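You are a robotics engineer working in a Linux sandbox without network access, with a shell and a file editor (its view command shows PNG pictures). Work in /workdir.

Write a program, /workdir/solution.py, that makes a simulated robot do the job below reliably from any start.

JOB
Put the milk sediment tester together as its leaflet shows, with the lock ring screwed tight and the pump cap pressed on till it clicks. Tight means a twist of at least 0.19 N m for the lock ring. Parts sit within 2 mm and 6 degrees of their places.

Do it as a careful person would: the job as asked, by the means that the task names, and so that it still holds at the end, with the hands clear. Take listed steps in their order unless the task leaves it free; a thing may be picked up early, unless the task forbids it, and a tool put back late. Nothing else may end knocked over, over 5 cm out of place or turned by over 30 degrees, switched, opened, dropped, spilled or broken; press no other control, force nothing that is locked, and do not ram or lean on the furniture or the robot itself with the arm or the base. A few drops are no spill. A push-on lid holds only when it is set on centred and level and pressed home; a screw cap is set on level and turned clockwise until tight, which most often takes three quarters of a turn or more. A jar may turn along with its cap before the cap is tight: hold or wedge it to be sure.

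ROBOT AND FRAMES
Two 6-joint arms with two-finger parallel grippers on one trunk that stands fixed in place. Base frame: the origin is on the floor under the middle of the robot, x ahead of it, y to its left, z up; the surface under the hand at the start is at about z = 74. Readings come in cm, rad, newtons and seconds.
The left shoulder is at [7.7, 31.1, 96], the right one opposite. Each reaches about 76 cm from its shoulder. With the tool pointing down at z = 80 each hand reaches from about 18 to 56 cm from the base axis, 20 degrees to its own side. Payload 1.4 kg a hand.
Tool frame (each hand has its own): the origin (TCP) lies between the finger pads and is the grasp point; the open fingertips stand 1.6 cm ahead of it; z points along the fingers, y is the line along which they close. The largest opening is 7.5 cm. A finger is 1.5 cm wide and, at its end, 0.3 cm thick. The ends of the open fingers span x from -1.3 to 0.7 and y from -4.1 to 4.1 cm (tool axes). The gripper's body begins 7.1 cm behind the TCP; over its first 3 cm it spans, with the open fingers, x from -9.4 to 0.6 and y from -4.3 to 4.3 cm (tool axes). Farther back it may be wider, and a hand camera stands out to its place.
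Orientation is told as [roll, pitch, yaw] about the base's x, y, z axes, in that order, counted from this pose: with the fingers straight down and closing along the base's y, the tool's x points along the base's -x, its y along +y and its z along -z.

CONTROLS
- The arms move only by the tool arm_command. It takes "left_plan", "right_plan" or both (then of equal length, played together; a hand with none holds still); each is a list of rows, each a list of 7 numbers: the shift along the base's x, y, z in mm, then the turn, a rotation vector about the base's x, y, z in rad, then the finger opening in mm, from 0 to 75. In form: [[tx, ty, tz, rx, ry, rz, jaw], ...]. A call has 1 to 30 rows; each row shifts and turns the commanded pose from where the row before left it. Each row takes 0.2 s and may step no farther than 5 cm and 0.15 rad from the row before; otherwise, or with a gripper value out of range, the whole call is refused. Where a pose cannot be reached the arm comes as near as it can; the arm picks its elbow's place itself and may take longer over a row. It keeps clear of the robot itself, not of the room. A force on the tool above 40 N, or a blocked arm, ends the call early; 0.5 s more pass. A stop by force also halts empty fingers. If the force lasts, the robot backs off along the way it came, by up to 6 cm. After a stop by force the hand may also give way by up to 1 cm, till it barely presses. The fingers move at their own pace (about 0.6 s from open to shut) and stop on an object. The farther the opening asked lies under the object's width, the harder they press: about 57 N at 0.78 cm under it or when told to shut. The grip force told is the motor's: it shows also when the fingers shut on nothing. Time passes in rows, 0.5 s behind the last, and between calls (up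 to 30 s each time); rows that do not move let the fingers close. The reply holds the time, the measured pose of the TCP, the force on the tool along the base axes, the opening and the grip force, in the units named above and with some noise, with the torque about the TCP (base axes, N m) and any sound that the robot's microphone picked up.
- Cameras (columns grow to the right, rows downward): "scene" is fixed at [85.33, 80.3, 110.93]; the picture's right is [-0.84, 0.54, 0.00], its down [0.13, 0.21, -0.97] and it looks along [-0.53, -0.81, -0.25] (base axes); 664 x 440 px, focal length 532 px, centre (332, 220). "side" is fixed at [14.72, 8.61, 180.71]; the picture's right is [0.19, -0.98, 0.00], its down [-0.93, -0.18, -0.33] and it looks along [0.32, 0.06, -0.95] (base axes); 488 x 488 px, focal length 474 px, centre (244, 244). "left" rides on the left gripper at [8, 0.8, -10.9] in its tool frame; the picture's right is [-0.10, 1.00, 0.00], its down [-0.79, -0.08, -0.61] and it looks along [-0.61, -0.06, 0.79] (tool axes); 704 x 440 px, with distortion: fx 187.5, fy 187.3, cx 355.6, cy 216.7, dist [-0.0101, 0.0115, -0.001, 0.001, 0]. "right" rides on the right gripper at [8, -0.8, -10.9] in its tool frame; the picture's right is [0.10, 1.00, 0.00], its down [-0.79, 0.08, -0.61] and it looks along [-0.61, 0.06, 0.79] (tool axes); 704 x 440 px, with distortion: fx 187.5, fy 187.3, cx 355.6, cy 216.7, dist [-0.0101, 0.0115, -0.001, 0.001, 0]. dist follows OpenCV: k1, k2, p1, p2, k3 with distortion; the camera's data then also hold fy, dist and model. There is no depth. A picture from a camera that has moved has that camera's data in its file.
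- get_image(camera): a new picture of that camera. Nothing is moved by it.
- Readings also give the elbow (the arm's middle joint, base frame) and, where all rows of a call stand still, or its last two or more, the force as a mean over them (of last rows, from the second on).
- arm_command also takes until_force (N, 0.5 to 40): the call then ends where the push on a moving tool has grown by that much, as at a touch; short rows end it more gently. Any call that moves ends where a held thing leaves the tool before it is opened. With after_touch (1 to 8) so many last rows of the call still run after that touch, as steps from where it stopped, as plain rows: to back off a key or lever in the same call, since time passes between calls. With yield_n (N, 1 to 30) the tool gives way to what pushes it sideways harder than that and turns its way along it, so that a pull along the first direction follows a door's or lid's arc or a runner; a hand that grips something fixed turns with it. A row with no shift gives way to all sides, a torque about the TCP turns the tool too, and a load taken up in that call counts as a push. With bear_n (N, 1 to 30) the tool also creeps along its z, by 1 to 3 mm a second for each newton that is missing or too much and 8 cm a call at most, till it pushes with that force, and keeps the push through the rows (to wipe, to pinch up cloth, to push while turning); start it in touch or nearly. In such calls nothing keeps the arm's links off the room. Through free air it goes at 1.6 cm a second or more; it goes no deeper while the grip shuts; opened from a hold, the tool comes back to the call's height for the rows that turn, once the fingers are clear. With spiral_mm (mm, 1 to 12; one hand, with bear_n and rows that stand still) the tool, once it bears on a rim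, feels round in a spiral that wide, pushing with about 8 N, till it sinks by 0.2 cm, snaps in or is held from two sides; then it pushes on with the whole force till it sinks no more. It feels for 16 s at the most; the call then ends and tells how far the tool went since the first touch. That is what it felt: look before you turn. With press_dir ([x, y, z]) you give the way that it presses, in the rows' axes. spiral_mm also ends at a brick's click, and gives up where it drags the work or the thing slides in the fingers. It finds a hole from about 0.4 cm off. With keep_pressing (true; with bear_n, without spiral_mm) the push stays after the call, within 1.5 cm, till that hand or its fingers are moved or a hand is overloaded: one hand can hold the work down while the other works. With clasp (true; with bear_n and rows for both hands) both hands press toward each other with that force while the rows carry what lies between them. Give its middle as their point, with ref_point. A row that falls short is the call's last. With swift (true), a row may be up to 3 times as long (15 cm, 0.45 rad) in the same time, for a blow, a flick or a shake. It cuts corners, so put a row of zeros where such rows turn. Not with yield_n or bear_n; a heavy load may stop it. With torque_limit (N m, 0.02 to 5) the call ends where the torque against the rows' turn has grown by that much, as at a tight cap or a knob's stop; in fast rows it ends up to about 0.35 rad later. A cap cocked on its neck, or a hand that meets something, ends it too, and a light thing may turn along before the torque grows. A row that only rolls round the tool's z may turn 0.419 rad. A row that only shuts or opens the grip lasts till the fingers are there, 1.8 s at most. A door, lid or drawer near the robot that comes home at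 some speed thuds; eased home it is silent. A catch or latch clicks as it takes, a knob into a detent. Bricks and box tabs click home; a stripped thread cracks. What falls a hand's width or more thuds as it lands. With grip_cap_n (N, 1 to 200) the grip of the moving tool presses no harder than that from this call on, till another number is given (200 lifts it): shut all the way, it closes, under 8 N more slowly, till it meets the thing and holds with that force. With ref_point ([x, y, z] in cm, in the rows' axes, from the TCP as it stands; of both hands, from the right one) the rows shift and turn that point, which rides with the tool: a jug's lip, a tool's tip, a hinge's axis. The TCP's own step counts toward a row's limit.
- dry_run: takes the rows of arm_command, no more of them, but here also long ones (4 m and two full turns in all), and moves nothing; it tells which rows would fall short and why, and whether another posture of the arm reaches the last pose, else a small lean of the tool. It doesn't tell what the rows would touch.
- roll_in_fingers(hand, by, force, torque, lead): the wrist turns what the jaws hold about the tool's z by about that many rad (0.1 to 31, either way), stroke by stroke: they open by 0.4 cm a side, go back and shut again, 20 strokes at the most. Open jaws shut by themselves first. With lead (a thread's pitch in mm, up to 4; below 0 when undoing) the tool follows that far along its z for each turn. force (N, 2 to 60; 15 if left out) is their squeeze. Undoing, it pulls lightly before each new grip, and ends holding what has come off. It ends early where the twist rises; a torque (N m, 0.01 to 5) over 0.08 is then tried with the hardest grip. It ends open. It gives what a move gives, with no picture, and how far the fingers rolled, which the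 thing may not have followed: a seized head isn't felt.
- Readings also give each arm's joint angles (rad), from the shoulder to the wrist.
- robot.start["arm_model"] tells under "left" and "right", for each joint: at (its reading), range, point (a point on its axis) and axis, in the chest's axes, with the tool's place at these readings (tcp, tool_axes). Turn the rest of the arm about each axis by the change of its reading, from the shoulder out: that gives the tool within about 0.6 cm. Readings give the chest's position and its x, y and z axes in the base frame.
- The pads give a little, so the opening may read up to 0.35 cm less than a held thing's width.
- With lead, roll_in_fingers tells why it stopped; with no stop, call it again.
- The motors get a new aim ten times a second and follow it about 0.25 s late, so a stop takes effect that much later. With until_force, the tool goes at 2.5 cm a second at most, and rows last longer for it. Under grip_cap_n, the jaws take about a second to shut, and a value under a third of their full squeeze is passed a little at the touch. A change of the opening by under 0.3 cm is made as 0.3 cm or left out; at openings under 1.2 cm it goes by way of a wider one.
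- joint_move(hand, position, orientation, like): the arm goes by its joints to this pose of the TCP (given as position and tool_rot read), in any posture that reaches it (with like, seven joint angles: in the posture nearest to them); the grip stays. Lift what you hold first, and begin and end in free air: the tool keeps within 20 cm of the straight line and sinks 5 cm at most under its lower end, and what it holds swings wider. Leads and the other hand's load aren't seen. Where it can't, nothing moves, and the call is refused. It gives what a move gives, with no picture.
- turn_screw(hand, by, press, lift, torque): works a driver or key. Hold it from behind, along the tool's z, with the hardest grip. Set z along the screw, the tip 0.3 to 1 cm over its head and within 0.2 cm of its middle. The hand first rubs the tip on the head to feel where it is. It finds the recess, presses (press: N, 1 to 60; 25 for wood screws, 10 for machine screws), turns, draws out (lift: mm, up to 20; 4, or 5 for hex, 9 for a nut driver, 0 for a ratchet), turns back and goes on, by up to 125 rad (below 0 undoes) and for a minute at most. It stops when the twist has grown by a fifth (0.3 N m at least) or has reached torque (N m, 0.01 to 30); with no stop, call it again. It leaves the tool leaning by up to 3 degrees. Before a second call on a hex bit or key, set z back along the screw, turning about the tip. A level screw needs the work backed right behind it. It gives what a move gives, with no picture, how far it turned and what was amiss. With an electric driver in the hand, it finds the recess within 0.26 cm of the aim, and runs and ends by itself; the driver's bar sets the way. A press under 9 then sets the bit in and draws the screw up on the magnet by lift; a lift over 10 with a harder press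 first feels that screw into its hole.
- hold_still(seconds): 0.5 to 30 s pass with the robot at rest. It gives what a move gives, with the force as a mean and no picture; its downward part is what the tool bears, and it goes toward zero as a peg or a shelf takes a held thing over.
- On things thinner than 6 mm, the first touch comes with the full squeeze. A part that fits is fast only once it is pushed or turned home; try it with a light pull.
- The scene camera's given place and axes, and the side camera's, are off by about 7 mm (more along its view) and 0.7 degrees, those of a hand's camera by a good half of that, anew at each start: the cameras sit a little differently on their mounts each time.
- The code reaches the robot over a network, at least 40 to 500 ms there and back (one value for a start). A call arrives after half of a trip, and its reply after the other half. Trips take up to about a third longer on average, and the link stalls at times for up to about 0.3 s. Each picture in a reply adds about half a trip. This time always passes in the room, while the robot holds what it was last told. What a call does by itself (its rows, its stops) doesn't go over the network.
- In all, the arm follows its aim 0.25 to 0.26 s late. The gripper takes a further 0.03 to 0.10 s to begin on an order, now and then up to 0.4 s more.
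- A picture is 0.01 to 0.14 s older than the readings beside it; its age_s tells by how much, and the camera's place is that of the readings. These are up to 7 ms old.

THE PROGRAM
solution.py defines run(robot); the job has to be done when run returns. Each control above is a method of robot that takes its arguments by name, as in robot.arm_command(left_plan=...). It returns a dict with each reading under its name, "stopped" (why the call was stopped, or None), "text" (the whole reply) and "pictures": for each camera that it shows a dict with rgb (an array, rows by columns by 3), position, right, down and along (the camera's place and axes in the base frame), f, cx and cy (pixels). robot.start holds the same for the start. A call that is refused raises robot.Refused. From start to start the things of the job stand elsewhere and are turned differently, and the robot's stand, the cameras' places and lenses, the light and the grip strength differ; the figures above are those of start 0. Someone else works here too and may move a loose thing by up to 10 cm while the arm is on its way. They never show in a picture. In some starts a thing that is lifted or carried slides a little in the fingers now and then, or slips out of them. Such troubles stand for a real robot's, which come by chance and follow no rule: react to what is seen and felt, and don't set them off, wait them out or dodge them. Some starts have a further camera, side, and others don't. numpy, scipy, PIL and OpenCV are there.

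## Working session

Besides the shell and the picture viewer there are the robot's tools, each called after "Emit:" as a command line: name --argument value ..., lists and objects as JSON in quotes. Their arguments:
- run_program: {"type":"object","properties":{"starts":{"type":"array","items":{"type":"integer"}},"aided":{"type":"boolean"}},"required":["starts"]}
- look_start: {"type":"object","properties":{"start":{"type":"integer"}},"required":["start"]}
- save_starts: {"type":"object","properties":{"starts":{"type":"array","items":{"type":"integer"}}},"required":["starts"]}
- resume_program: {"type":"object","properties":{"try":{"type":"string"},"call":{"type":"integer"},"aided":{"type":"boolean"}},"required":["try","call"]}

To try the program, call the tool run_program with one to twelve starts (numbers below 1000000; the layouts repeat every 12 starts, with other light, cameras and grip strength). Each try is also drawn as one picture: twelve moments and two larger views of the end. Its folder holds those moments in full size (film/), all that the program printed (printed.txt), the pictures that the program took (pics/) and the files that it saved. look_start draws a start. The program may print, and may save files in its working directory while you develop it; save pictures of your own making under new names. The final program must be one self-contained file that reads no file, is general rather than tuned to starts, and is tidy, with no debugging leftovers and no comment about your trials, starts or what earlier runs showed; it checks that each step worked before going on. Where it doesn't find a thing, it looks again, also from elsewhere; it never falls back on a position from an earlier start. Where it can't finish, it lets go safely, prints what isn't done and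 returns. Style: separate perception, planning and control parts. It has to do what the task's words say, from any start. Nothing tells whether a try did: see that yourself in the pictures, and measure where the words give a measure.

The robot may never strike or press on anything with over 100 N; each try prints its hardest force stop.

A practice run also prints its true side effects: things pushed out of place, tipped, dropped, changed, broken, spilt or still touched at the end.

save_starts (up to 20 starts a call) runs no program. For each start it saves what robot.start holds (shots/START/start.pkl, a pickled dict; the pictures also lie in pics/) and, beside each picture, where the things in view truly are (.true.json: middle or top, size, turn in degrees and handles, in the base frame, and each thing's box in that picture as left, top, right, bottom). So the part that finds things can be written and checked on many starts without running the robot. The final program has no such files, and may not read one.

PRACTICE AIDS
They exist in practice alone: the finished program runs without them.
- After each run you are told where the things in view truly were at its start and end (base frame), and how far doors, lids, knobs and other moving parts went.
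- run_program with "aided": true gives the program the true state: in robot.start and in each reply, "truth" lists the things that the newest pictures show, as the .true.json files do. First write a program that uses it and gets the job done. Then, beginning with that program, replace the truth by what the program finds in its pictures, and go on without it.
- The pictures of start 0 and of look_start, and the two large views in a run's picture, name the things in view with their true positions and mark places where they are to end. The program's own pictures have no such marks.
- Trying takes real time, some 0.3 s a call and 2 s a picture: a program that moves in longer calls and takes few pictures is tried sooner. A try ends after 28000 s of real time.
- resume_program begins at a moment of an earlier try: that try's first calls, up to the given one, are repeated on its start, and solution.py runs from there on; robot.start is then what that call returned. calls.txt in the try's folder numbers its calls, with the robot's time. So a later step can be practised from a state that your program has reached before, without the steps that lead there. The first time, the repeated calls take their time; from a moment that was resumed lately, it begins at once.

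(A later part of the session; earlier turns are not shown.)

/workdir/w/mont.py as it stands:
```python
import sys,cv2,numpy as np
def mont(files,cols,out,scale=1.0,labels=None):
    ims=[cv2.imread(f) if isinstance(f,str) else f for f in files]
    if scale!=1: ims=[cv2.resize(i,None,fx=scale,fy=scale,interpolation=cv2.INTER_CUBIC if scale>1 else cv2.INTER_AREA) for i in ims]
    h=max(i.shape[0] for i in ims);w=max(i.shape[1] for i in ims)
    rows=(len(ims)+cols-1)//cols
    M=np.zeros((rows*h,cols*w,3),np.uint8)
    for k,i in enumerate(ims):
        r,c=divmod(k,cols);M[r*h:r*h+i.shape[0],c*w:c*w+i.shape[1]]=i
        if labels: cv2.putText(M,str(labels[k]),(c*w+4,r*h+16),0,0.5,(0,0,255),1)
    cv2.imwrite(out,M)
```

```bash
cd /workdir; cat src/a_head.py src/b_models.py
```

```text
"""Assembles the milk sediment tester with a two-armed robot.

Lengths are in cm and angles in rad, in a frame in which the bench top is level at z = BENCH.

  Models      shapes of the parts, the tester's foot and the gripper
  Perception  self-calibration of the arms, finding the parts, measuring their poses
  Planning    kinematics, clearances, choice of grasps and paths
  Control     guarded moves, picking, fitting, screwing, pressing, and the job's sequence
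"""
import itertools

import cv2
import numpy as np
from scipy.sparse import coo_matrix
from scipy.sparse.csgraph import connected_components
from scipy.spatial import ConvexHull

BENCH = 74.0
HANDS = ("left", "right")
UP = np.array([0.0, 0.0, 1.0])
TOOL_DOWN = np.diag([-1.0, 1.0, -1.0])
deg = np.radians
norm = np.linalg.norm


def unit(v):
    return v / np.maximum(norm(v, axis=-1, keepdims=True), 1e-12)


def rot(vector):
    return cv2.Rodrigues(np.asarray(vector, float))[0]


def rot_vector(R):
    v = np.array([R[2, 1] - R[1, 2], R[0, 2] - R[2, 0], R[1, 0] - R[0, 1]]) / 2
    s, c = norm(v), (np.trace(R) - 1) / 2
    if c < -0.99:
        return cv2.Rodrigues(R)[0].ravel()
    return v * (np.arctan2(s, c) / s if s > 1e-9 else 1.0)


def rot_between(a, b):
    """The least rotation that takes the unit vector a to b."""
    v = np.cross(a, b)
    if norm(v) < 1e-9:
        return np.eye(3) if a @ b > 0 else rot(np.pi * unit(np.cross(a, [0.3, 1.0, 0.1])))
    return rot(unit(v) * np.arctan2(norm(v), a @ b))


def angle_between(a, b):
    return np.arctan2(norm(np.cross(a, b)), a @ b)


def orthonormal(M):
    u, _, vt = np.linalg.svd(M)
    return u @ vt


def axis_rot(k, angle):
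    """The rotation about axis k (0, 1, 2 for x, y, z), for one angle or an array of them."""
    c, s, i, j = np.cos(angle), np.sin(angle), (k + 1) % 3, (k + 2) % 3
    R = np.zeros(np.shape(angle) + (3, 3))
    R[..., k, k], R[..., i, i], R[..., j, j], R[..., j, i], R[..., i, j] = 1, c, c, s, -s
    return R


def tool_axes(heading, tilt, lean=0.0):
    """Tool axes with the fingers tilted from straight down toward heading, and leaning sideways."""
    return axis_rot(2, heading) @ axis_rot(1, -tilt) @ axis_rot(0, lean) @ TOOL_DOWN


def heading_of(v):
    return np.arctan2(v[..., 1], v[..., 0])


def level(heading):
    """The horizontal unit vector with this heading."""
    return axis_rot(2, heading)[..., 0]


def wrapped(angle):
    return (angle + np.pi) % (2 * np.pi) - np.pi


def combinations(*values):
    """Every combination of the given values, as one flat array for each of them."""
    return [a.ravel() for a in np.meshgrid(*values, indexing="ij")]


def lattice(reach, step, axes=np.eye(3)):
    ticks = np.arange(-round(reach / step), round(reach / step) + 1) * step
    return np.array(combinations(*[ticks] * len(axes))).T @ np.asarray(axes)


def times(R, v):
    return (R @ np.asarray(v, float)[..., None])[..., 0]


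class Pose:
    """A rigid transform, or an array of them."""

    def __init__(self, p=(0, 0, 0), R=np.eye(3)):
        self.p, self.R = np.array(p, float), np.array(R, float)

    def __matmul__(self, other):
        return Pose(self.p + times(self.R, other.p), self.R @ other.R)

    def __getitem__(self, index):
        return Pose(self.p[index], self.R[index])

    @property
    def inverse(self):
        return Pose(-self.p @ self.R, self.R.T)

    @property
    def axis(self):
        return self.R[..., 2]

    def apply(self, X):
        if self.R.ndim == 2:
            return np.asarray(X) @ self.R.T + self.p
        return X @ self.R.swapaxes(1, 2) + self.p[:, None]

    def local(self, X):
        return (np.asarray(X) - self.p) @ self.R

    def shifted(self, shift):
        return Pose(self.p + shift, self.R)

    def turned(self, R, about):
        return Pose(about + times(R, self.p - about), R @ self.R)

    def stepped(self, step):
        return Pose(self.p + step[:3], rot(step[3:]) @ self.R)

    def minus(self, other):
        """The step (shift, rotation vector) that leads from other to this pose."""
        return np.r_[self.p - other.p, rot_vector(self.R @ other.R.T)]


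class Failure(Exception):
    """A step that did not work out."""


# ======================================================================================
# Models
# ======================================================================================

STEP, DARK_LINE = 0, 1  # kinds of edges in a picture


def edge_rows(points, tangents, kind=STEP, weight=1.0, label=0):
    """Edge samples as rows of point, tangent, kind, weight and label."""
    n = len(points)
    return np.c_[points, np.broadcast_to(tangents, (n, 3)), np.tile([kind, weight, label], (n, 1))]


def line_edge(a, b, spacing, **how):
    a, b = np.asarray(a, float), np.asarray(b, float)
    n = max(2, int(norm(b - a) / spacing))
    return edge_rows(a + (b - a) * ((np.arange(n) + 0.5) / n)[:, None], unit(b - a), **how)


def circle_edge(centre, u, v, radius, spacing, **how):
    n = int(np.clip(2 * np.pi * radius / spacing, 10, 120))
    t = (np.arange(n) * 2 * np.pi / n)[:, None]
    return edge_rows(centre + radius * (np.cos(t) * u + np.sin(t) * v), np.cos(t) * v - np.sin(t) * u, **how)


def grazing_normals(eye, point, direction, radius):
    """Normals of a cylinder along its two outlines, as seen from the eye."""
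    d = eye - point
    d = d - (d @ direction) * direction
    c = radius / max(norm(d), 1e-9)
    if c >= 1:
        return []
    u = unit(d)
    return [c * u + s * np.sqrt(1 - c * c) * np.cross(direction, u) for s in (1, -1)]


def outside(excess):
    """Signed distance from a box, given how far a point lies beyond each pair of its faces."""
    return norm(excess.clip(min=0), axis=-1) + excess.max(-1).clip(max=0)


class Convex:
    """A convex solid that may hide things from a camera."""

    def __init__(self, corners):
        self.planes = np.unique(ConvexHull(corners).equations.round(6), axis=0)

    def hides(self, X, eye, margin=0.0):
        start = X @ self.planes[:, :3].T + self.planes[:, 3] - margin
        rate = (eye - X) @ self.planes[:, :3].T
        t = -start / np.where(np.abs(rate) < 1e-9, 1e-9, rate)
        enter = np.where(rate < 0, t, 0).max(1).clip(min=0)
        leave = np.where(rate >= 0, t, 1).min(1).clip(max=1)
        return enter < leave


def box_corners(low, high):
    return np.array(list(itertools.product(*zip(low, high))), float)


class Turned:
    """A body of revolution about its z axis, with its foot at z = 0.

    outline: its opaque cross-section as (r, z) corners; circles: (r, z, weight) of its rims;
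    walls: (r, z0, z1, weight) of its outer walls; marks: (r, z) of printed rings; ball: (r, z).
    """
    CELL = 0.025

    def __init__(self, outline, circles, walls, marks=(), ball=None):
        self.outline, self.circles, self.walls = np.array(outline, float), circles, walls
        self.marks, self.ball = marks, ball
        self.radius = self.outline[:, 0].max()
        self.height = max(self.outline[:, 1].max(), max(w[2] for w in walls), sum(ball or (0,)))
        self.drums = [w[:3] for w in walls]
        grid = np.zeros((int(self.height / self.CELL) + 6, int(self.radius / self.CELL) + 6), np.uint8)
        cv2.fillPoly(grid, [np.round(self.outline / self.CELL + [0, 2]).astype(np.int32)], 1)
        if ball:
            cv2.circle(grid, (0, round(ball[1] / self.CELL) + 2), round(ball[0] / self.CELL), 1, -1)
        self.solid = cv2.erode(grid, np.ones((3, 3), np.uint8)).astype(bool)

    def hides(self, X, eye):
        centre, reach = UP * self.height / 2, np.hypot(self.radius, self.height / 2)
        ray = unit(eye - X)
        middle = ((centre - X) * ray).sum(1)
        half = np.sqrt((reach ** 2 - ((centre - X) ** 2).sum(1) + middle ** 2).clip(min=0))
        near, far = (middle - half).clip(min=0.06), np.minimum(middle + half, norm(eye - X, axis=1))
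        hidden, test = np.zeros(len(X), bool), np.flatnonzero(far > near)
        if len(test):
            t = near[test, None] + (far - near)[test, None] * np.linspace(0, 1, 48) ** 1.5
            P = X[test, None] + t[..., None] * ray[test, None]
            i = np.round(P[..., 2] / self.CELL + 2).astype(int).clip(0, self.solid.shape[0] - 1)
            j = np.round(np.hypot(P[..., 0], P[..., 1]) / self.CELL).astype(int).clip(0, self.solid.shape[1] - 1)
            hidden[test] = self.solid[i, j].any(1)
        return hidden

    def gap(self, X):
        """Distance of points from the body, taken as solid within its walls."""
        r, z = np.hypot(X[..., 0], X[..., 1]), X[..., 2]
        gaps = [outside(np.stack([r - radius, np.maximum(z0 - z, z - z1)], -1)) for radius, z0, z1 in self.drums]
        if self.ball:
            gaps.append(np.hypot(r, z - self.ball[1]) - self.ball[0])
        return np.min(gaps, 0)

    def edges(self, eye, spacing):
        ex, ey = np.eye(3)[:2]
        rows = [circle_edge(UP * z, ex, ey, r, spacing, weight=w, label=k) for k, (r, z, w) in enumerate(self.circles)]
        rows += [circle_edge(UP * z, ex, ey, r, spacing, kind=DARK_LINE, label=20 + k) for k, (r, z) in enumerate(self.marks)]
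        for k, (r, z0, z1, w) in enumerate(self.walls):
            rows += [line_edge(r * n + UP * z0, r * n + UP * z1, spacing, weight=w, label=40 + k)
                     for n in grazing_normals(eye, np.zeros(3), UP, r)]
        if self.ball:
            r, centre = self.ball[0], UP * self.ball[1]
            c, R = min(r / norm(eye - centre), 0.99), rot_between(UP, unit(eye - centre))
            rows.append(circle_edge(centre + c * r * R[:, 2], R[:, 0], R[:, 1], r * np.sqrt(1 - c * c), spacing, label=60))
        rows = np.vstack(rows)
        return rows[~self.hides(rows[:, :3], eye)]


class Block:
    """A box with rounded edges, standing on z = 0, centred on the z axis."""

    def __init__(self, size, rounding, creases, foot=1.0):
        self.half, self.rounding, self.creases, self.foot = np.array(size) / 2, rounding, creases, foot
        self.centre = UP * size[2] / 2
        inner = self.half - 0.3 * rounding - 0.03
        self.solid = Convex(box_corners(self.centre - inner, self.centre + inner))

    def hides(self, X, eye):
        return self.solid.hides(X, eye)

    def gap(self, X):
        return outside(np.abs(X - self.centre) - self.half)

    def edges(self, eye, spacing):
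        rows, core, axes = [], self.half - self.rounding, np.eye(3)
        for k, si, sj in itertools.product(range(3), (1, -1), (1, -1)):
            a, b, along = si * axes[(k + 1) % 3], sj * axes[(k + 2) % 3], axes[k]
            middle = self.centre + (a + b) * core
            normals = [n for n in grazing_normals(eye, middle, along, self.rounding) if n @ a >= 0 and n @ b >= 0]
            weight = self.foot if (a + b)[2] < 0 else 1.0
            label = k + 3 * int((a + b)[2] < 0)
            if not normals and self.creases and min((eye - middle) @ a, (eye - middle) @ b) > 0:
                normals, weight, label = [unit(a + b)], self.creases, label + 6
            for n in normals:
                point, length = middle + self.rounding * n, core[k] - 0.2
                if length > 0.3:
                    rows.append(line_edge(point - length * along, point + length * along, spacing, weight=weight, label=label))
        return np.vstack(rows) if rows else np.zeros((0, 9))


class Group:
    """Several shapes, each at its own offset."""

    def __init__(self, *members):
        self.members = [(shape, np.array(offset, float)) for shape, offset in members]

    def hides(self, X, eye, but=None):
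        hidden = np.zeros(len(X), bool)
        for k, (shape, offset) in enumerate(self.members):
            if k != but:
                hidden |= shape.hides(X - offset, eye - offset)
        return hidden

    def gap(self, X):
        return np.min([shape.gap(X - offset) for shape, offset in self.members], 0)

    def edges(self, eye, spacing):
        parts = []
        for k, (shape, offset) in enumerate(self.members):
            rows = shape.edges(eye - offset, spacing)
            rows[:, :3] += offset
            rows[:, 8] += 100 * k
            parts.append(rows[~self.hides(rows[:, :3], eye, but=k)])
        return np.vstack(parts)


def tube(inner, outer, height):
    return [(inner, 0), (outer, 0), (outer, height), (inner, height)]


def plain_disc(radius, height, foot=0.6):
    return Turned(tube(0, radius, height), [(radius, height, 1), (radius, 0, foot)], [(radius, 0, height, 1)])


# The tester's foot, with x toward the leaflet, and the tray that stands beside it.
NECK_TOP = 7.0
NECK = Turned(tube(1.6, 2.3, 2.4), [(2.3, 2.4, 1), (1.6, 2.4, 1)], [(2.3, 0.2, 2.2, 0.7)])
FOOT = Group((Block((11.85, 13.8, 0.85), 0.08, 0.6, 0.5), (0, 0, 0)),
             (Block((8.1, 8.1, 3.6), 0.55, 0, 0.7), (0, 0, 0.85)),
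             (NECK, (0, 0, 4.6)))
POST = Turned(tube(0, 1.1, 1.6), [(1.1, 0, 0.3)], [(1.1, 0, 1.6, 0.7)])
CUP = Turned(tube(1.5, 2.0, 1.6), [(2.0, 1.6, 0.5), (1.5, 1.6, 0.7)], [(2.0, 0, 1.6, 0.7)])
TRAY = Group((Block((21, 8, 0.7), 0.08, 0.5, 0.7), (0, 0, 0)),
             (POST, (-7, 0, 0.6)), (POST, (0, 0, 0.6)), (CUP, (7, 0, 0.6)))
TRAY_BESIDE_FOOT = Pose((-2, 14, 0))
TRAY_TOP, POST_TOP = 0.6, 2.2

INSERT = Turned([(0.5, 0), (1.55, 0), (1.55, 1.2), (2.25, 1.2), (2.25, 2.3), (1.8, 2.3), (1.8, 2.0), (0.5, 2.0)],
                [(2.23, 2.3, 1), (1.82, 2.3, 0.7), (2.25, 1.2, 1), (1.55, 0, 0.7), (0.5, 2.0, 0.5), (0.5, 0, 0.5)],
                [(2.25, 1.2, 2.3, 1), (1.55, 0, 1.2, 1)])
SIEVE = plain_disc(1.75, 1.0)
SEAL = Turned(tube(1.8, 2.25, 1.4), [(2.25, 1.4, 1), (1.8, 1.4, 0.7), (2.25, 0, 1), (1.8, 0, 1)], [(2.25, 0, 1.4, 1)])
PAD = plain_disc(1.7, 0.4, foot=1.0)
BARREL = Turned([(1.3, 0), (1.65, 0), (1.65, 0.3), (2.25, 0.3), (2.25, 0.65), (1.3, 0.65)],
                [(2.25, 0.65, 1), (1.3, 0.65, 0.7), (2.25, 0.3, 0.7), (1.65, 0, 0.5), (1.87, 10, 0.7)],
                [(2.25, 0.3, 0.65, 1), (1.87, 1.0, 10, 0.7)],
                marks=[(1.88, 3.87 + 1.5 * k) for k in range(4)])
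LOCK = Turned([(2.4, 0), (2.87, 0), (2.87, 4.5), (2.0, 4.5), (2.0, 4.0), (2.4, 4.0)],
              [(2.83, 4.5, 1), (2.0, 4.5, 1), (2.87, 0, 1), (2.4, 0, 0.5)], [(2.87, 0, 4.3, 1)])
CAP = Turned([(1.95, 0), (2.45, 0), (2.45, 2.0), (0.8, 2.0), (0.8, 3.5), (0, 3.5), (0, 1.5), (1.95, 1.5)],
             [(2.45, 0, 1), (2.45, 2.0, 1), (1.95, 0, 0.4)], [(2.45, 0, 2.0, 1)], ball=(2.45, 5.65))


def beads(*knots):
    """Overlapping spheres (x, y, z, r) along a line through the given ones."""
    rows = [np.array(knots[0], float)[None]]
    for a, b in zip(np.array(knots, float), np.array(knots[1:], float)):
        n = int(np.ceil(norm(b[:3] - a[:3]) / (0.35 + 0.6 * (a[3] + b[3]))))
        rows.append(np.linspace(a, b, n + 1)[1:])
    return np.vstack(rows)


class Gripper:
    """The hand at one opening, in its tool frame."""
    CORNER = np.array([0.6, 0.0, 1.6])  # of a fingertip, on the side of the camera
    THICKNESS = [(1.5, 0.21), (0.3, 0.43), (-0.7, 0.59), (-1.7, 0.91), (-4.6, 2.13)]  # (z, y) of a finger's front
    BACK = [(1.5, -0.76), (0.8, -1.43), (0.0, -2.06), (-3.0, -4.0)]  # (z, x) of a finger's slanted edge
    FINGER = np.vstack([beads((0.48, 0, 1.48, 0.12), (0.3, 0, -0.7, 0.3), (-0.6, 0, -5.6, 1.2), (-8.2, 0, -5.9, 1.2)),
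                        beads((0, 0, 1.48, 0.12), (-0.6, 0, 1.48, 0.12), (-2.4, 0, -0.8, 0.3), (-5.6, 0, -4.2, 0.8)),
                        beads((-0.8, 0, 0, 0.25), (-3.0, 0, -4.0, 0.9))])
    BODY = np.vstack([*(beads((-0.9, y, -8.3, 1.5), (-7.9, y, -8.3, 1.5)) for y in (-3, 0, 3)),
                      beads((-4.4, 0, -12, 3), (-4.4, 0, -17, 3)),
                      beads((0, 0, -12, 0.7), (7, 0, -12, 0.7)), [(8.7, 0, -11.8, 1.7)]])

    def __init__(self, opening):
        self.half = h = opening / 2
        tip = [(0.6, 0, 1.6), (0.6, 0.22, 1.6), (-0.8, 0, 1.6), (-0.8, 0.22, 1.6)]
        neck = [(0.6, 0, -0.7), (0.6, 0.6, -0.7), (-2.7, 0, -0.7), (-2.7, 0.6, -0.7)]
        root = [(0.6, 2.4, -5.2), (-5.5, 0, -3.7), *box_corners((-9.2, 0, -7), (0.6, 2.4, -5.2))]
        self.pieces = [Convex((np.array(piece) + (0, h, 0)) * (1, side, 1)) for piece in (tip + neck, neck + root) for side in (1, -1)]
        self.pieces += [Convex(box_corners((-9.4, -4.6, -9.5), (0.7, 4.6, -5.7))), Convex(box_corners((-7.3, -3, -22), (-1.5, 3, -9)))]
        finger = self.FINGER + np.outer(h + self.FINGER[:, 3], (0, 1, 0, 0))
        self.spheres = np.vstack([finger, finger * (1, -1, 1, 1), self.BODY])
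        self.spheres[:, 3] += np.minimum(0.07 * norm(self.spheres[:, [0, 2]] - (0, 1.6), axis=1), 0.8)

    def hides(self, X, eye, margin=0.1):
        return np.any([piece.hides(X, eye, margin) for piece in self.pieces], 0)

    def edges(self, eye, spacing):
        """The fingers' outline as the hand's own camera sees it."""
        rows = []
        for side in (1, -1):
            for line in ([(0.6, self.half + t, z) for z, t in self.THICKNESS], [(x, self.half, z) for z, x in self.BACK]):
                line = np.array(line) * (1, side, 1)
                rows += [line_edge(a, b, spacing) for a, b in zip(line, line[1:])]
        return np.vstack(rows)


class Arm:
    """Kinematics of one arm: a swivel, three parallel hinges, a sideways hinge and a roll."""
    STIFFNESS = np.array([80, 80, 80, 10, 10, 10.0])  # N m per rad

    def __init__(self, model, chest):
        used = [0, 1, 3, 4, 5, 6]
        at, point = np.array(model["at"])[used], np.array(model["point"])[used] + chest
        self.limits = np.array(model["range"])[used]
        self.base = point[0] * (1, 1, 0)
        tool = Pose(np.array(model["tcp"]) + chest, orthonormal(np.array(model["tool_axes"]).T))
        wrist = point[5] + ((point[4] - point[5]) @ tool.axis) * tool.axis
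        self.wrist_in_tool = tool.local(wrist)
        chain = np.array([((p - self.base) @ level(heading_of(wrist - self.base)), p[2]) for p in (*point[1:4], wrist)])
        self.shoulder, links = chain[0], np.diff(chain, axis=0)
        self.lengths = norm(links, axis=1)
        self.slants = wrapped(np.arctan2(*links.T) - np.cumsum(at[1:4]))

    def joint_points(self, q):
        """Shoulder, elbow, the wrist's hinge and the wrist's middle."""
        angles = np.cumsum(q[..., 1:4], -1) + self.slants
        links = self.lengths[:, None] * np.stack([np.sin(angles), np.cos(angles)], -1)
        chain = self.shoulder + np.concatenate([0 * links[..., :1, :], np.cumsum(links, -2)], -2)
        return self.base + chain[..., :1] * level(q[..., :1]) + chain[..., 1:] * UP

    def hinge_axes(self, q):
        return axis_rot(2, q[..., 0]) @ axis_rot(1, q[..., 1:4].sum(-1) - np.pi)

    def forward(self, q):
        R = self.hinge_axes(q) @ axis_rot(0, np.pi / 2 - q[..., 4]) @ axis_rot(2, -q[..., 5]) @ TOOL_DOWN
        return Pose(self.joint_points(q)[..., 3, :] - times(R, self.wrist_in_tool), R)

    def inverse(self, pose):
        """Joint angles for the pose, with the elbow up; out of reach they have the arm stretched."""
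        wrist = pose.p + times(pose.R, self.wrist_in_tool) - self.base
        swivel = heading_of(wrist)
        M = axis_rot(2, -swivel) @ pose.R @ TOOL_DOWN
        pitch = np.arctan2(M[..., 0, 2], M[..., 2, 2]) + np.pi
        upper, fore, last = self.lengths
        r = np.hypot(wrist[..., 0], wrist[..., 1]) - self.shoulder[0] - last * np.sin(pitch + self.slants[2])
        z = wrist[..., 2] - self.shoulder[1] - last * np.cos(pitch + self.slants[2])
        bend = np.arccos(((r * r + z * z - upper ** 2 - fore ** 2) / (2 * upper * fore)).clip(-1, 1))
        lift = np.arctan2(r, z) - np.arctan2(fore * np.sin(bend), upper + fore * np.cos(bend))
        second, third = lift - self.slants[0], lift + bend - self.slants[1]
        return np.stack([swivel, second, third - second, pitch - third,
                         np.pi / 2 + np.arcsin(M[..., 1, 2].clip(-1, 1)), -np.arctan2(M[..., 1, 0], M[..., 1, 1])], -1)

    def leeway(self, q):
        """How far the joints are from their nearest limit; the elbow must stay well bent."""
        to_limits = np.minimum(q - self.limits[:, 0], self.limits[:, 1] - q).min(-1)
        return np.minimum(to_limits, 0.5 * (q[..., 2] - deg(28)))

    def axes(self, q):
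        hinge, points = self.hinge_axes(q), self.joint_points(q)
        return (np.array([UP, *[hinge[:, 1]] * 3, -hinge[:, 0], self.forward(q).axis]),
                np.array([self.base, *points, points[3]]))

    def jacobian(self, q, point):
        axes, through = self.axes(q)
        return np.vstack([np.cross(axes, point - through).T, axes.T])

    def weight_torques(self, q):
        """Roughly what the arm's own weight asks of each joint, in N m."""
        axes, through = self.axes(q)
        masses = [(1.0, through[1:3].mean(0), 1), (1.0, through[2:4].mean(0), 2), (0.4, through[3], 2),
                  (0.4, through[4], 4), (0.7, self.forward(q).apply((-4, 0, -10)), 5)]
        return sum(0.098 * mass * (np.cross(UP, at - through) * axes).sum(1) * (np.arange(6) <= last) for mass, at, last in masses)

    def link_spheres(self, q):
        """Spheres round the forearm and the wrist's motors: their middles and radii."""
        _, elbow, hinge, wrist = np.moveaxis(self.joint_points(q), -2, 0)
        outward = self.hinge_axes(q)[..., 0]
        middles = [elbow + t * (hinge - elbow) for t in (0, 0.25, 0.5, 0.75, 1)] + [wrist + 3 * outward, wrist + 6 * outward]
        return np.stack(middles, -2), np.array([6, 6, 6, 6, 5.5, 4.2, 4.2])
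```

```bash
cd /workdir; cat src/c_percept.py src/d_calib.py src/g_control.py; cat w/lib.py
```

```text
# ======================================================================================
# Perception: pictures and the fitting of shapes to their edges
# ======================================================================================

class Estimate:
    """A pose to be refined, with what was believed of it before."""
    size = 6

    def __init__(self, pose):
        self.pose, self.prior, self.information = pose, None, None

    def believe(self, shift, turn, pose=None):
        """Take pose (else the present one) as a prior, with these deviations per world axis."""
        self.prior = pose or self.pose
        self.information = np.diag(np.r_[np.broadcast_to(shift, 3), np.broadcast_to(turn, 3)] ** -2.0)
        return self

    def error(self):
        return self.pose.minus(self.prior)

    def step(self, delta):
        self.pose = self.pose.stepped(delta)


class Body(Estimate):
    def __init__(self, shape, pose):
        super().__init__(pose)
        self.shape = shape

    def hides(self, X, eye):
        return self.shape.hides(self.pose.local(X), self.pose.local(eye))


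class View(Estimate):
    """A picture with the pose of its camera (x right, y down, z along)."""
    blockers = ()

    def __init__(self, picture):
        axes = orthonormal(np.array([picture["right"], picture["down"], picture["along"]], float).T)
        super().__init__(Pose(picture["position"], axes))
        self.rgb = np.ascontiguousarray(picture["rgb"], np.uint8)
        self.focal = np.array([picture["f"], picture.get("fy", picture["f"])], float)
        self.centre = np.array([picture["cx"], picture["cy"]], float)
        self.dist = np.array(picture.get("dist", np.zeros(5)), float)
        self._image = self._field = None

    @property
    def image(self):
        if self._image is None:
            self._image = self.rgb.astype(np.float32)
        return self._image

    def project(self, X):
        P = self.pose.local(X)
        z = np.maximum(P[..., 2], 0.05)
        x, y = P[..., 0] / z, P[..., 1] / z
        k1, k2, p1, p2, k3 = self.dist
        r2 = np.minimum(x * x + y * y, 5.0)
        k = 1 + r2 * (k1 + r2 * (k2 + r2 * k3))
        u = x * k + 2 * p1 * x * y + p2 * (r2 + 2 * x * x)
        v = y * k + 2 * p2 * x * y + p1 * (r2 + 2 * y * y)
        return np.stack([u, v], -1) * self.focal + self.centre

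    def normalised(self, pixels):
        K = np.array([[self.focal[0], 0, self.centre[0]], [0, self.focal[1], self.centre[1]], [0, 0, 1]])
        points = np.asarray(pixels, float).reshape(-1, 1, 2)
        return cv2.undistortPointsIter(points, K, self.dist, None, None, (3, 30, 1e-9)).reshape(-1, 2)

    def frames(self, X, border=4):
        uv, (rows, columns) = self.project(X), self.rgb.shape[:2]
        inside = (uv > border).all(-1) & (uv < [columns - 1 - border, rows - 1 - border]).all(-1)
        return inside & (self.pose.local(X)[..., 2] > 1.0)

    def sees(self, X, scene=()):
        """Which points lie in the picture and are hidden neither by a hand nor by the scene."""
        seen = self.frames(X)
        for thing in [*self.blockers, *scene]:
            if seen.any():
                seen[seen] = ~thing.hides(X[seen], self.pose.p)
        return seen

    def pixel_size(self, X):
        return max(self.pose.local(X)[2], 0.4 * norm(X - self.pose.p)) / self.focal[0]

    def sample(self, uv, image=None, method=cv2.INTER_CUBIC):
        image = self.image if image is None else image
        flat = uv.reshape(-1, 2).clip(-99, 9999).astype(np.float32)
        grid = np.r_[flat, np.zeros((-len(flat) % 256, 2), np.float32)].reshape(-1, 256, 2)
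        values = cv2.remap(image, grid, None, method, borderMode=cv2.BORDER_REPLICATE)
        return values.reshape(grid.shape[0] * 256, -1)[:len(flat)].reshape(*uv.shape[:-1], -1)

    @property
    def field(self):
        if self._field is None:
            self._field = edge_field(self.image, 0.9)
        return self._field


def edge_field(image, blur, faint=0.16):
    """Per pixel the direction of the edge as (cos 2a, sin 2a), fading to zero where there is none."""
    smooth = cv2.GaussianBlur(np.sqrt(image.clip(min=0) + 10), (0, 0), blur)
    gx, gy = cv2.Sobel(smooth, -1, 1, 0, scale=0.125), cv2.Sobel(smooth, -1, 0, 1, scale=0.125)
    xx, yy, xy = (gx * gx).sum(2), (gy * gy).sum(2), (gx * gy).sum(2)
    energy = xx + yy + 1e-9
    gain = 1 / (energy + faint * np.sqrt(energy) + faint ** 2 / 2)
    return np.dstack([(xx - yy) * gain, 2 * xy * gain])


class Outline:
    """The edges of a body that a view should show."""

    def __init__(self, view, body, scene=(), spacing=2.0):
        eye = body.pose.local(view.pose.p)
        rows = body.shape.edges(eye, spacing * view.pixel_size(body.pose.p))
        if len(rows):
            rows = rows[view.sees(body.pose.apply(rows[:, :3]), [b for b in scene if b is not body])]
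        self.view, self.body = view, body
        self.points, self.tangents, self.kind, self.weight, self.label = rows[:, :3], rows[:, 3:6], *rows[:, 6:].T

    def place(self):
        """The samples in the world, their pixels and their normals in the picture."""
        X = self.body.pose.apply(self.points)
        uv = self.view.project(X)
        t = unit(self.view.project(X + 0.01 * self.tangents @ self.body.pose.R.T) - uv)
        return X, uv, np.c_[t[:, 1], -t[:, 0]]

    def support(self, shifts=None):
        """Sum of the picture's agreement with the samples, for each shift of the body, and its most."""
        shifts = np.zeros((1, 3)) if shifts is None else shifts
        if not len(self.points):
            return np.zeros(len(shifts)), 0.0
        X, _, n = self.place()
        field = self.view.sample(self.view.project(X + shifts[:, None]), self.view.field, cv2.INTER_LINEAR)
        wanted = np.c_[n[:, 0] ** 2 - n[:, 1] ** 2, 2 * n[:, 0] * n[:, 1]] * self.weight[:, None]
        return (field * wanted).sum((1, 2)), self.weight.sum()

    def search(self, reach):
        """Look across each sample, up to reach pixels, for the picture's edge."""
        _, uv, n = self.place()
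        s = np.arange(-reach - 3.0, reach + 3.01, 0.5)
        along = np.c_[-n[:, 1], n[:, 0]]
        pixels = uv[:, None, None] + s[:, None, None] * n[:, None, None] + np.array([-1, 0, 1])[:, None] * along[:, None, None]
        profile = self.view.sample(pixels).mean(2)
        x = np.arange(-4, 5) * 0.5
        bell = np.exp(-x * x / (2 * 0.65 ** 2))
        slope = x * bell / (x * x * bell).sum()
        trough = (x * x - (x * x * bell).sum() / bell.sum()) * bell
        windows = np.lib.stride_tricks.sliding_window_view(profile, 9, axis=1)
        response = np.where(self.kind[:, None] == DARK_LINE,
                            (windows.mean(2) @ (4 * trough / np.abs(trough).sum())).clip(min=0),
                            norm(windows @ slope, axis=2))
        s, before, here, after = s[5:-5], response[:, :-2], response[:, 1:-1], response[:, 2:]
        peak = (here >= before) & (here > after)
        merit = peak * np.sqrt(here) * np.exp(-0.5 * (s / (0.6 * reach + 0.3)) ** 2)
        i, k = np.arange(len(uv)), merit.argmax(1)
        bend = np.minimum(before[i, k] - 2 * here[i, k] + after[i, k], -1e-6)
        offset = s[k] + 0.25 * ((before[i, k] - after[i, k]) / bend).clip(-1, 1)
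        strength = here[i, k] * peak[i, k]
        self.found = uv + offset[:, None] * n
        self.trust = self.weight * strength ** 2 / (strength ** 2 + 9.0 ** 2)
        self.scale = 0.3 * reach + 0.05

    def misses(self):
        _, uv, n = self.place()
        return ((self.found - uv) * n).sum(1)

    def linearise(self):
        X, uv, n = self.place()
        miss = ((self.found - uv) * n).sum(1)
        a = np.stack([((self.view.project(X + 0.01 * e) - uv) * n).sum(1) for e in np.eye(3)], 1) / 0.01
        w = np.sqrt(self.trust / (1 + (miss / self.scale) ** 2) ** 2) / 0.6
        J = np.c_[a, np.cross(X - self.body.pose.p, a), -a, -np.cross(X - self.view.pose.p, a)] * w[:, None]
        return [self.body, self.view], J.T @ J, -J.T @ (miss * w)


def solve_step(free, factors):
    """One Gauss-Newton step on the free estimates; gives the covariance of each."""
    ends = np.cumsum([e.size for e in free])
    span = {id(e): np.arange(end - e.size, end) for e, end in zip(free, ends)}
    H, g = 1e-4 * np.eye(ends[-1]), np.zeros(ends[-1])
    for e in free:
        if e.information is not None:
            H[np.ix_(span[id(e)], span[id(e)])] += e.information
            g[span[id(e)]] += e.information @ e.error()
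    for factor in factors:
        members, Hf, gf = factor.linearise()
        index = np.concatenate([span.get(id(e), np.full(e.size, -1)) for e in members])
        own = np.flatnonzero(index >= 0)
        H[np.ix_(index[own], index[own])] += Hf[np.ix_(own, own)]
        g[index[own]] += gf[own]
    covariance = np.linalg.inv(H)
    delta = -covariance @ g
    for e in free:
        e.step(delta[span[id(e)]])
        e.covariance = covariance[np.ix_(span[id(e)], span[id(e)])]


def fit(views, bodies, free, reaches=(3, 2, 1.5), scene=(), factors=()):
    """Move the free views and bodies until the bodies' edges lie on those in the pictures."""
    scene = [*bodies, *(b for b in scene if b not in bodies)]
    outlines = []
    for k, reach in enumerate(reaches):
        if k == 0 or reaches[k - 1] > 2:
            outlines = [Outline(v, b, scene) for v in views for b in bodies]
            outlines = [o for o in outlines if len(o.points) > 3]
        for outline in outlines:
            outline.search(reach)
        for _ in range(3):
            solve_step(free, [*outlines, *factors])
    return outlines


def agreement(views, body, scene=(), shifts=None):
    """How well the pictures bear out a body's edges (about 0 to 0.8), and on how many samples."""
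    results = [Outline(v, body, scene, 3.0).support(shifts) for v in views]
    count = sum(r[1] for r in results)
    score = sum(r[0] for r in results) / (count + 5.0)
    return (score[0] if shifts is None else score), count


# ======================================================================================
# Perception: landmarks, and the calibration of the arms by them
# ======================================================================================

class ArmErrors(Estimate):
    """How an arm truly stands, given its readings: joint offsets, sag, and an offset of the tool."""
    size = 17
    SPREAD = np.r_[[0.03] * 6, 0.002, 0.002, 0.01, 0.01, 0.01, [0.08] * 3, [0.005] * 3]
    PLAY = np.array([0.0016, 0.0008, 0.0008, 0.0012, 0.0015, 0.0015])  # what no calibration explains

    def __init__(self, arm, mount):
        self.arm, self.mount = arm, mount
        self.values = self.prior = np.zeros(self.size)
        self.information = np.diag(self.SPREAD ** -2.0)
        self.last_joints = self.last_play = np.zeros(6)

    def error(self):
        return self.values - self.prior

    def step(self, delta):
        self.values = self.values + delta

    @property
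    def tool_offset(self):
        return Pose(self.values[11:14], rot(self.values[14:]))

    def bend(self, q, with_play=True):
        nearness = np.exp(-0.5 * (norm(q - self.last_joints) / 0.3) ** 2) if with_play else 0
        return self.values[:6] + np.r_[0, self.values[6:11]] * self.arm.weight_torques(q) + nearness * self.last_play

    def tool(self, q, with_play=True):
        """The true pose of the tool at these joint readings."""
        return self.arm.forward(q + self.bend(q, with_play)) @ self.tool_offset

    def readings_for(self, pose):
        q = self.arm.inverse(pose @ self.tool_offset.inverse)
        return q - self.bend(q - self.bend(q))

    def keep(self):
        """Make the present estimate the prior of the next."""
        self.prior, self.information = self.values, np.linalg.inv(self.covariance)

    def note_play(self, view):
        """Remember by how much a picture found the hand off its calibrated pose."""
        tool = view.pose @ self.mount.inverse
        J = self.arm.jacobian(view.joints, tool.p) * np.repeat([1, 15], 3)[:, None]
        miss = tool.minus(self.tool(view.joints, False)) * np.repeat([1, 15], 3)
        self.last_joints, self.last_play = view.joints, np.linalg.solve(J.T @ J + 4 * np.eye(6), J.T @ miss)


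class HandView(View):
    """A picture from a hand's camera, posed by the arm's readings. It ties the camera to the arm."""

    def __init__(self, picture, errors, joints, gripper, others):
        super().__init__(picture)
        self.errors, self.joints, self.gripper, self.others = errors, joints, gripper, others
        self.pose = errors.tool(joints) @ errors.mount
        self.firmness = 1.0  # less where a load may bend the arm

    @property
    def tool(self):
        return self.pose @ self.errors.mount.inverse

    @property
    def blockers(self):
        return [Body(self.gripper, self.tool), *self.others]

    def linearise(self):
        errors, q = self.errors, self.joints
        tool = errors.tool(q, False)
        camera = tool @ errors.mount
        Jq = errors.arm.jacobian(q, camera.p)
        Jt = np.block([[tool.R, np.cross(tool.R.T, camera.p - tool.p).T], [np.zeros((3, 3)), tool.R]])
        J = np.c_[np.eye(6), -Jq, -(Jq * errors.arm.weight_torques(q))[:, 1:], -Jt]
        W = np.linalg.inv((Jq * errors.PLAY ** 2) @ Jq.T + np.diag(np.repeat([0.025, 0.0006], 3) ** 2))
        miss = self.pose.minus(camera)
        W = self.firmness * W / np.sqrt(1 + miss @ W @ miss / 40)
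        return [self, errors], J.T @ W @ J, J.T @ W @ miss


def camera_mount(picture, tool, opening):
    """The camera's pose in the tool frame, from where its picture shows the fingers."""
    view, fingers = View(picture), Body(Gripper(opening), Pose())
    view.pose = tool.inverse @ view.pose
    view.believe(0.4, 0.005)
    shifts = lattice(1.2, 0.15)
    view.pose = view.pose.shifted(-shifts[np.argmax(agreement([view], fingers, shifts=shifts)[0] - 0.02 * (shifts ** 2).sum(1))])
    fit([view], [fingers], [view], (3, 2, 1.5))
    return view.pose


def features(view):
    """Rays and descriptors of the picture's distinctive spots, leaving out those on the hands."""
    sift = cv2.SIFT_create(1800, contrastThreshold=0.012)
    keys, descriptors = sift.detectAndCompute(cv2.cvtColor(view.rgb, cv2.COLOR_RGB2GRAY), None)
    if not keys:
        return np.zeros((0, 2)), np.zeros((0, 128), np.float32)
    rays = view.normalised(np.array([k.pt for k in keys]) - 0.25)
    ends = view.pose.apply(60 * np.c_[rays, np.ones(len(rays))])
    free = ~np.any([b.shape.hides(b.pose.local(ends), b.pose.local(view.pose.p), 0.6) for b in view.blockers], 0)
    return rays[free], np.sqrt(descriptors / descriptors.sum(1, keepdims=True))[free]


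def reprojection(X, eyes, axes, rays, focal):
    """Misses in pixels, their derivatives by the points and by the cameras, and the points' depths."""
    arm = X - eyes
    P = (arm[:, None] @ axes)[:, 0]
    z = P[:, 2:].clip(min=1)
    by_local = np.concatenate([np.broadcast_to(np.eye(2), (len(P), 2, 2)), -(P[:, :2] / z)[..., None]], 2) * (focal / z)[..., None]
    by_point = by_local @ np.swapaxes(axes, -1, -2)
    return focal * (P[:, :2] / z - rays), by_point, np.concatenate([-by_point, np.cross(by_point, arm[:, None])], 2), P[:, 2]


class Landmarks:
    """Spots of the room that several views show."""
    NOISE = 0.4  # pixels

    def __init__(self):
        self.views, self.features, self.pairs = [], [], []

    def add(self, view):
        rays, descriptors = features(view)
        first = 0
        for other_rays, other in self.features:
            if min(len(rays), len(other)) > 20:
                alike = descriptors @ other.T
                best, (second, top) = alike.argmax(1), np.partition(alike, -2, axis=1)[:, -2:].T
                own = np.flatnonzero((1 - top < 0.56 * (1 - second)) & (alike.argmax(0)[best] == np.arange(len(best))))
                if len(own) >= 20:
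                    _, good = cv2.findEssentialMat(rays[own], other_rays[best[own]], np.eye(3), cv2.USAC_MAGSAC, 0.999, 1 / view.focal[0])
                    if good is not None and good.sum() >= 18:
                        own = own[good.ravel() > 0]
                        self.pairs.append(np.c_[own + sum(len(f[0]) for f in self.features), best[own] + first])
            first += len(other)
        self.views.append(view)
        self.features.append((rays, descriptors))

    def cameras(self):
        return np.array([v.pose.p for v in self.views])[self.view_of], np.array([v.pose.R for v in self.views])[self.view_of]

    def summed(self, values):
        total = np.zeros((self.point_of.max() + 1, *values.shape[1:]))
        np.add.at(total, self.point_of, values)
        return total

    def keep(self, sightings):
        """Keep these sightings, of the points that still have three."""
        sightings = sightings & (self.summed(sightings)[self.point_of] >= 3)
        if sightings.sum() < 100:
            raise Failure("the pictures have too little in common")
        kept, self.point_of = np.unique(self.point_of[sightings], return_inverse=True)
        self.view_of, self.spot = self.view_of[sightings], self.spot[sightings]
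        self.points = self.points[kept]

    def residuals(self):
        return reprojection(self.points[self.point_of], *self.cameras(), self.rays[self.spot], self.views[0].focal[0])

    def triangulate(self, tolerance):
        """Place the points anew, and drop sightings that miss by more than tolerance pixels."""
        self.rays = np.vstack([f[0] for f in self.features])
        a, b = np.vstack(self.pairs).T
        count, self.point_of = connected_components(coo_matrix((np.ones(len(a)), (a, b)), (len(self.rays),) * 2), False)
        self.view_of = np.concatenate([np.full(len(f[0]), k) for k, f in enumerate(self.features)])
        self.spot, self.points, self.scale = np.arange(len(self.rays)), np.zeros((count, 3)), tolerance / 3
        _, pair, repeats = np.unique(self.point_of * len(self.views) + self.view_of, return_inverse=True, return_counts=True)
        self.keep(repeats[pair] == 1)
        eyes, axes = self.cameras()
        d = unit(times(axes, np.c_[self.rays[self.spot], np.ones(len(eyes))]))
        across = np.eye(3) - d[:, :, None] * d[:, None]
        self.points = times(np.linalg.inv(self.summed(across) + 1e-9 * np.eye(3)), self.summed(times(across, eyes)))
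        for _ in range(3):
            self.refine_points()
        miss, _, _, depth = self.residuals()
        self.keep((norm(miss, axis=1) < tolerance) & (depth > 5) & (depth < 400))

    def weighted(self):
        miss, by_point, by_camera, _ = self.residuals()
        w = 1 / np.sqrt(1 + (miss ** 2).sum(1) / self.scale ** 2)[:, None] / self.NOISE
        return miss * w, by_point * w[..., None], by_camera * w[..., None]

    def refine_points(self):
        miss, A, _ = self.weighted()
        self.covariances = np.linalg.inv(self.summed(A.swapaxes(1, 2) @ A) + 1e-3 * np.eye(3))
        self.points = self.points - times(self.covariances, self.summed(times(A.swapaxes(1, 2), miss)))

    def linearise(self):
        for _ in range(2):
            self.refine_points()
        miss, A, B = self.weighted()
        n, Bt = len(self.views), B.swapaxes(1, 2)
        root = np.linalg.cholesky(self.covariances)
        coupling, H, g = np.zeros((len(self.points), n, 6, 3)), np.zeros((n, n, 6, 6)), np.zeros((n, 6))
        coupling[self.point_of, self.view_of] = Bt @ A @ root[self.point_of]
        coupling = coupling.transpose(1, 2, 0, 3).reshape(6 * n, -1)
        np.add.at(H, (self.view_of, self.view_of), Bt @ B)
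        np.add.at(g, self.view_of, times(Bt, miss))
        pull = times(root.swapaxes(1, 2), self.summed(times(A.swapaxes(1, 2), miss))).ravel()
        return self.views, H.transpose(0, 2, 1, 3).reshape(6 * n, -1) - coupling @ coupling.T, g.ravel() - coupling @ pull

    def finish(self):
        """Fix the points for finding later views by them."""
        self.refine_points()
        self.descriptors = unit(self.summed(np.vstack([f[1] for f in self.features])[self.spot])).astype(np.float32)


class Sightings:
    """The landmarks that a further view shows."""

    def __init__(self, view, landmarks, reach=16):
        rays, descriptors = features(view)
        near = np.flatnonzero(view.frames(landmarks.points))
        own = best = np.zeros(0, int)
        if len(near) and len(rays):
            P = view.pose.local(landmarks.points[near])
            apart = norm(rays[:, None].astype(np.float32) - (P[:, :2] / P[:, 2:]).astype(np.float32), axis=2) * view.focal[0]
            alike = (descriptors @ landmarks.descriptors[near].T) * (apart < reach)
            best = alike.argmax(1)
            own = np.flatnonzero((alike.max(1) > 0.88) & (alike.argmax(0)[best] == np.arange(len(best))))
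        self.view, self.rays, self.scale = view, rays[own], reach / 3
        self.points, self.covariances = landmarks.points[near[best[own]]], landmarks.covariances[near[best[own]]]

    def linearise(self):
        miss, A, B, _ = reprojection(self.points, self.view.pose.p, self.view.pose.R, self.rays, self.view.focal[0])
        W = np.linalg.inv(2 * A @ self.covariances @ A.swapaxes(1, 2) + 0.7 ** 2 * np.eye(2))
        W = W / (1 + (miss * times(W, miss)).sum(1) * (0.7 / self.scale) ** 2)[:, None, None] ** 2
        BtW = B.swapaxes(1, 2) @ W
        return [self.view], (BtW @ B).sum(0), times(BtW, miss).sum(0)


# ======================================================================================
# Control: the robot's hands
# ======================================================================================

class Link:
    """The line to the robot. It keeps the latest readings and what has been heard."""

    def __init__(self, robot):
        self.robot, self.readings, self.sounds = robot, robot.start, []

    def call(self, name, **arguments):
        try:
            reply = getattr(self.robot, name)(**arguments)
        except self.robot.Refused as refusal:
            raise Failure(f"the robot refused {name}: {refusal}") from None
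        self.sounds += [line for line in reply["text"].splitlines() if line.startswith("heard")]
        if "left_position" in reply:
            self.readings = reply
        return reply

    def rest(self, seconds=0.5):
        self.call("hold_still", seconds=seconds)

    def tool(self, name):
        roll, pitch, yaw = self.readings[name + "_tool_rot"]
        return Pose(self.readings[name + "_position"], tool_axes(yaw, -pitch, roll))


class Hand:
    """One arm with its gripper and camera. Poses are true ones; joints are as the robot reads them."""
    DEAD_BAND = deg([0.14, 0.22, 0.12, 0.14, 0.13, 0.12])  # how far a joint trails its command, to either side

    def __init__(self, link, name):
        start = link.readings
        self.link, self.name, self.side = link, name, 1 if name == "left" else -1
        self.arm = Arm(start["arm_model"][name], np.array(start["chest position"]))
        self.errors = ArmErrors(self.arm, camera_mount(start["pictures"][name], link.tool(name), self.opening))
        self.jaw, self.trail = 7.5, np.zeros(6)
        self.other = None

    def reading(self, what):
        return np.array(self.link.readings[f"{self.name}_{what}"], float)

    @property
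    def opening(self):
        return float(self.reading("opening"))

    @property
    def joints(self):
        return self.arm.inverse(self.link.tool(self.name))

    @property
    def pose(self):
        return self.errors.tool(self.joints)

    def view(self):
        picture = self.link.call("get_image", camera=self.name)["pictures"][self.name]
        return HandView(picture, self.errors, self.joints, Gripper(self.opening), [Body(Gripper(self.other.opening), self.other.pose)])

    def send(self, path, pause=0, **options):
        """Shift the command along a path of joint angles. Gives the reason of a stop, if there is one."""
        poses = self.arm.forward(np.array(path))
        rows = [poses[k + 1].minus(poses[k]) * np.repeat([10, 1], 3) for k in range(len(path) - 1)] + [np.zeros(6)] * pause
        for first in range(0, len(rows), 30):
            plan = [[*row.tolist(), 10 * self.jaw] for row in rows[first:first + 30]]
            stopped = self.link.call("arm_command", **{self.name + "_plan": plan}, **options)["stopped"]
            if stopped:
                self.trail = np.zeros(6)
                return stopped

    def follow(self, waypoints, speed=2.5, **options):
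        """Pass through joint angles at speed cm a row at most, making up for the joints' dead bands."""
        path = [self.joints]
        for goal in waypoints:
            path += list(paced(self.arm, path[-1], goal, speed))
        trails = [self.trail]
        for step in np.diff(path, axis=0):
            trails.append((trails[-1] + 6 * step).clip(-self.DEAD_BAND, self.DEAD_BAND))
        self.trail = trails[-1]
        return self.send(np.array(path) + trails, **options)

    def set_jaw(self, opening, **options):
        self.jaw = float(np.clip(opening, 0, 7.5))
        return self.send([self.joints], pause=2, **options)


def paced(arm, start, goal, speed):
    """Joint angles for the rows of a move that starts and ends gently."""
    probe = arm.forward(np.linspace(start, goal, 9))
    steps = np.array([probe[k + 1].minus(probe[k]) for k in range(8)])
    rows = 8 * max(norm(steps[:, :3], axis=1).max() / speed, norm(steps[:, 3:], axis=1).max() / min(0.12, 0.06 * speed))
    n = int(np.ceil(rows)) + (2 if rows > 2 else 0) or 1
    pace = np.minimum(np.minimum(np.arange(n) + 1, n - np.arange(n)), 3)
    return start + np.outer(np.cumsum(pace) / pace.sum(), goal - start)
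import glob,pickle,sys
sys.path.insert(0,'/workdir/w')
for _f in sorted(glob.glob('/workdir/src/*.py')): exec(compile(open(_f).read(),_f,'exec'))
from mont import mont
np.set_printoptions(precision=2,suppress=True,linewidth=200)
def zoomv(v,c,half,outlines=(),out=480,gam=0.75,found=False):
    "virtual upright pinhole view centred on c"
    c=np.array(c,float);z=c-v.pose.p;dist=norm(z);z=z/dist;x=unit(np.cross(z,UP));V=np.array([x,np.cross(z,x),z]).T
    f=out/2/(half/dist);g=(np.arange(out)-out/2)/f
    D=np.stack([*np.meshgrid(g,g),np.ones((out,out))],-1)@V.T
    uv=v.project(v.pose.p+D*10).astype(np.float32)
    im=cv2.remap(v.rgb[:,:,::-1].copy(),uv,None,cv2.INTER_CUBIC);im=(255*(im/255.)**gam).astype(np.uint8)
    for o in outlines:
        if o.view is not v or not len(o.points): continue
        P=(o.place()[0]-v.pose.p)@V
        for a in P[:,:2]/P[:,2:]*f+out/2: cv2.circle(im,tuple(np.round(a*4).clip(-1e5,1e5).astype(int).tolist()),4,(0,0,255),-1,cv2.LINE_AA,2)
    return im
def overlay(v,outlines,k=1.4):
    im=cv2.resize(v.rgb[:,:,::-1],None,fx=k,fy=k,interpolation=cv2.INTER_CUBIC)
    for o in outlines:
        if o.view is v and len(o.points):
            for a in (o.place()[1]+.5)*k-.5: cv2.circle(im,tuple(np.round(a*4).astype(int).tolist()),3,(0,0,255),-1,cv2.LINE_AA,2)
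    return im[::-1,::-1].copy()
def labelstats(outs,names):
    "per edge label: least-squares offset outward (dr) and up (dz), in mm"
    acc={}
    for o in outs:
        X,uv,n=o.place();m=o.misses();P=o.points.copy();sh=o.body.shape
        if isinstance(sh,Group): P=P-np.array([sh.members[int(l//100)][1] for l in o.label])
        rad=P*[1,1,0];t=o.tangents
        rad=unit(rad-(rad*t).sum(1,keepdims=True)*t)
        rad[o.label%100==60]=unit(P-UP*(sh.ball[1] if getattr(sh,'ball',None) else 0))[o.label%100==60]
        A=np.stack([((o.view.project(X+0.01*d@o.body.pose.R.T)-uv)*n).sum(1)/0.01 for d in (rad,np.tile(UP,(len(P),1)))],1)
        w=o.trust/(1+(m/0.7)**2)**2
        for l in np.unique(o.label):
            k=o.label==l;acc.setdefault((names.get(id(sh),'?'),int(l)),[]).append(np.c_[A[k],m[k],w[k],o.trust[k]/o.weight[k]])
    for key,a in sorted(acc.items()):
        a=np.vstack(a);A=a[:,:2]*np.sqrt(a[:,3:4]);x=np.linalg.solve(A.T@A+np.eye(2)*100,A.T@(a[:,2]*np.sqrt(a[:,3])))
        r=a[:,2]-a[:,:2]@x
        print(key,len(a),'dr,dz mm',x*10,'mad px %.2f'%np.median(np.abs(r)),'trust %.2f'%a[:,4].mean())
NAMES={id(v):k for k,v in list(globals().items()) if isinstance(v,(Turned,Group))}
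```

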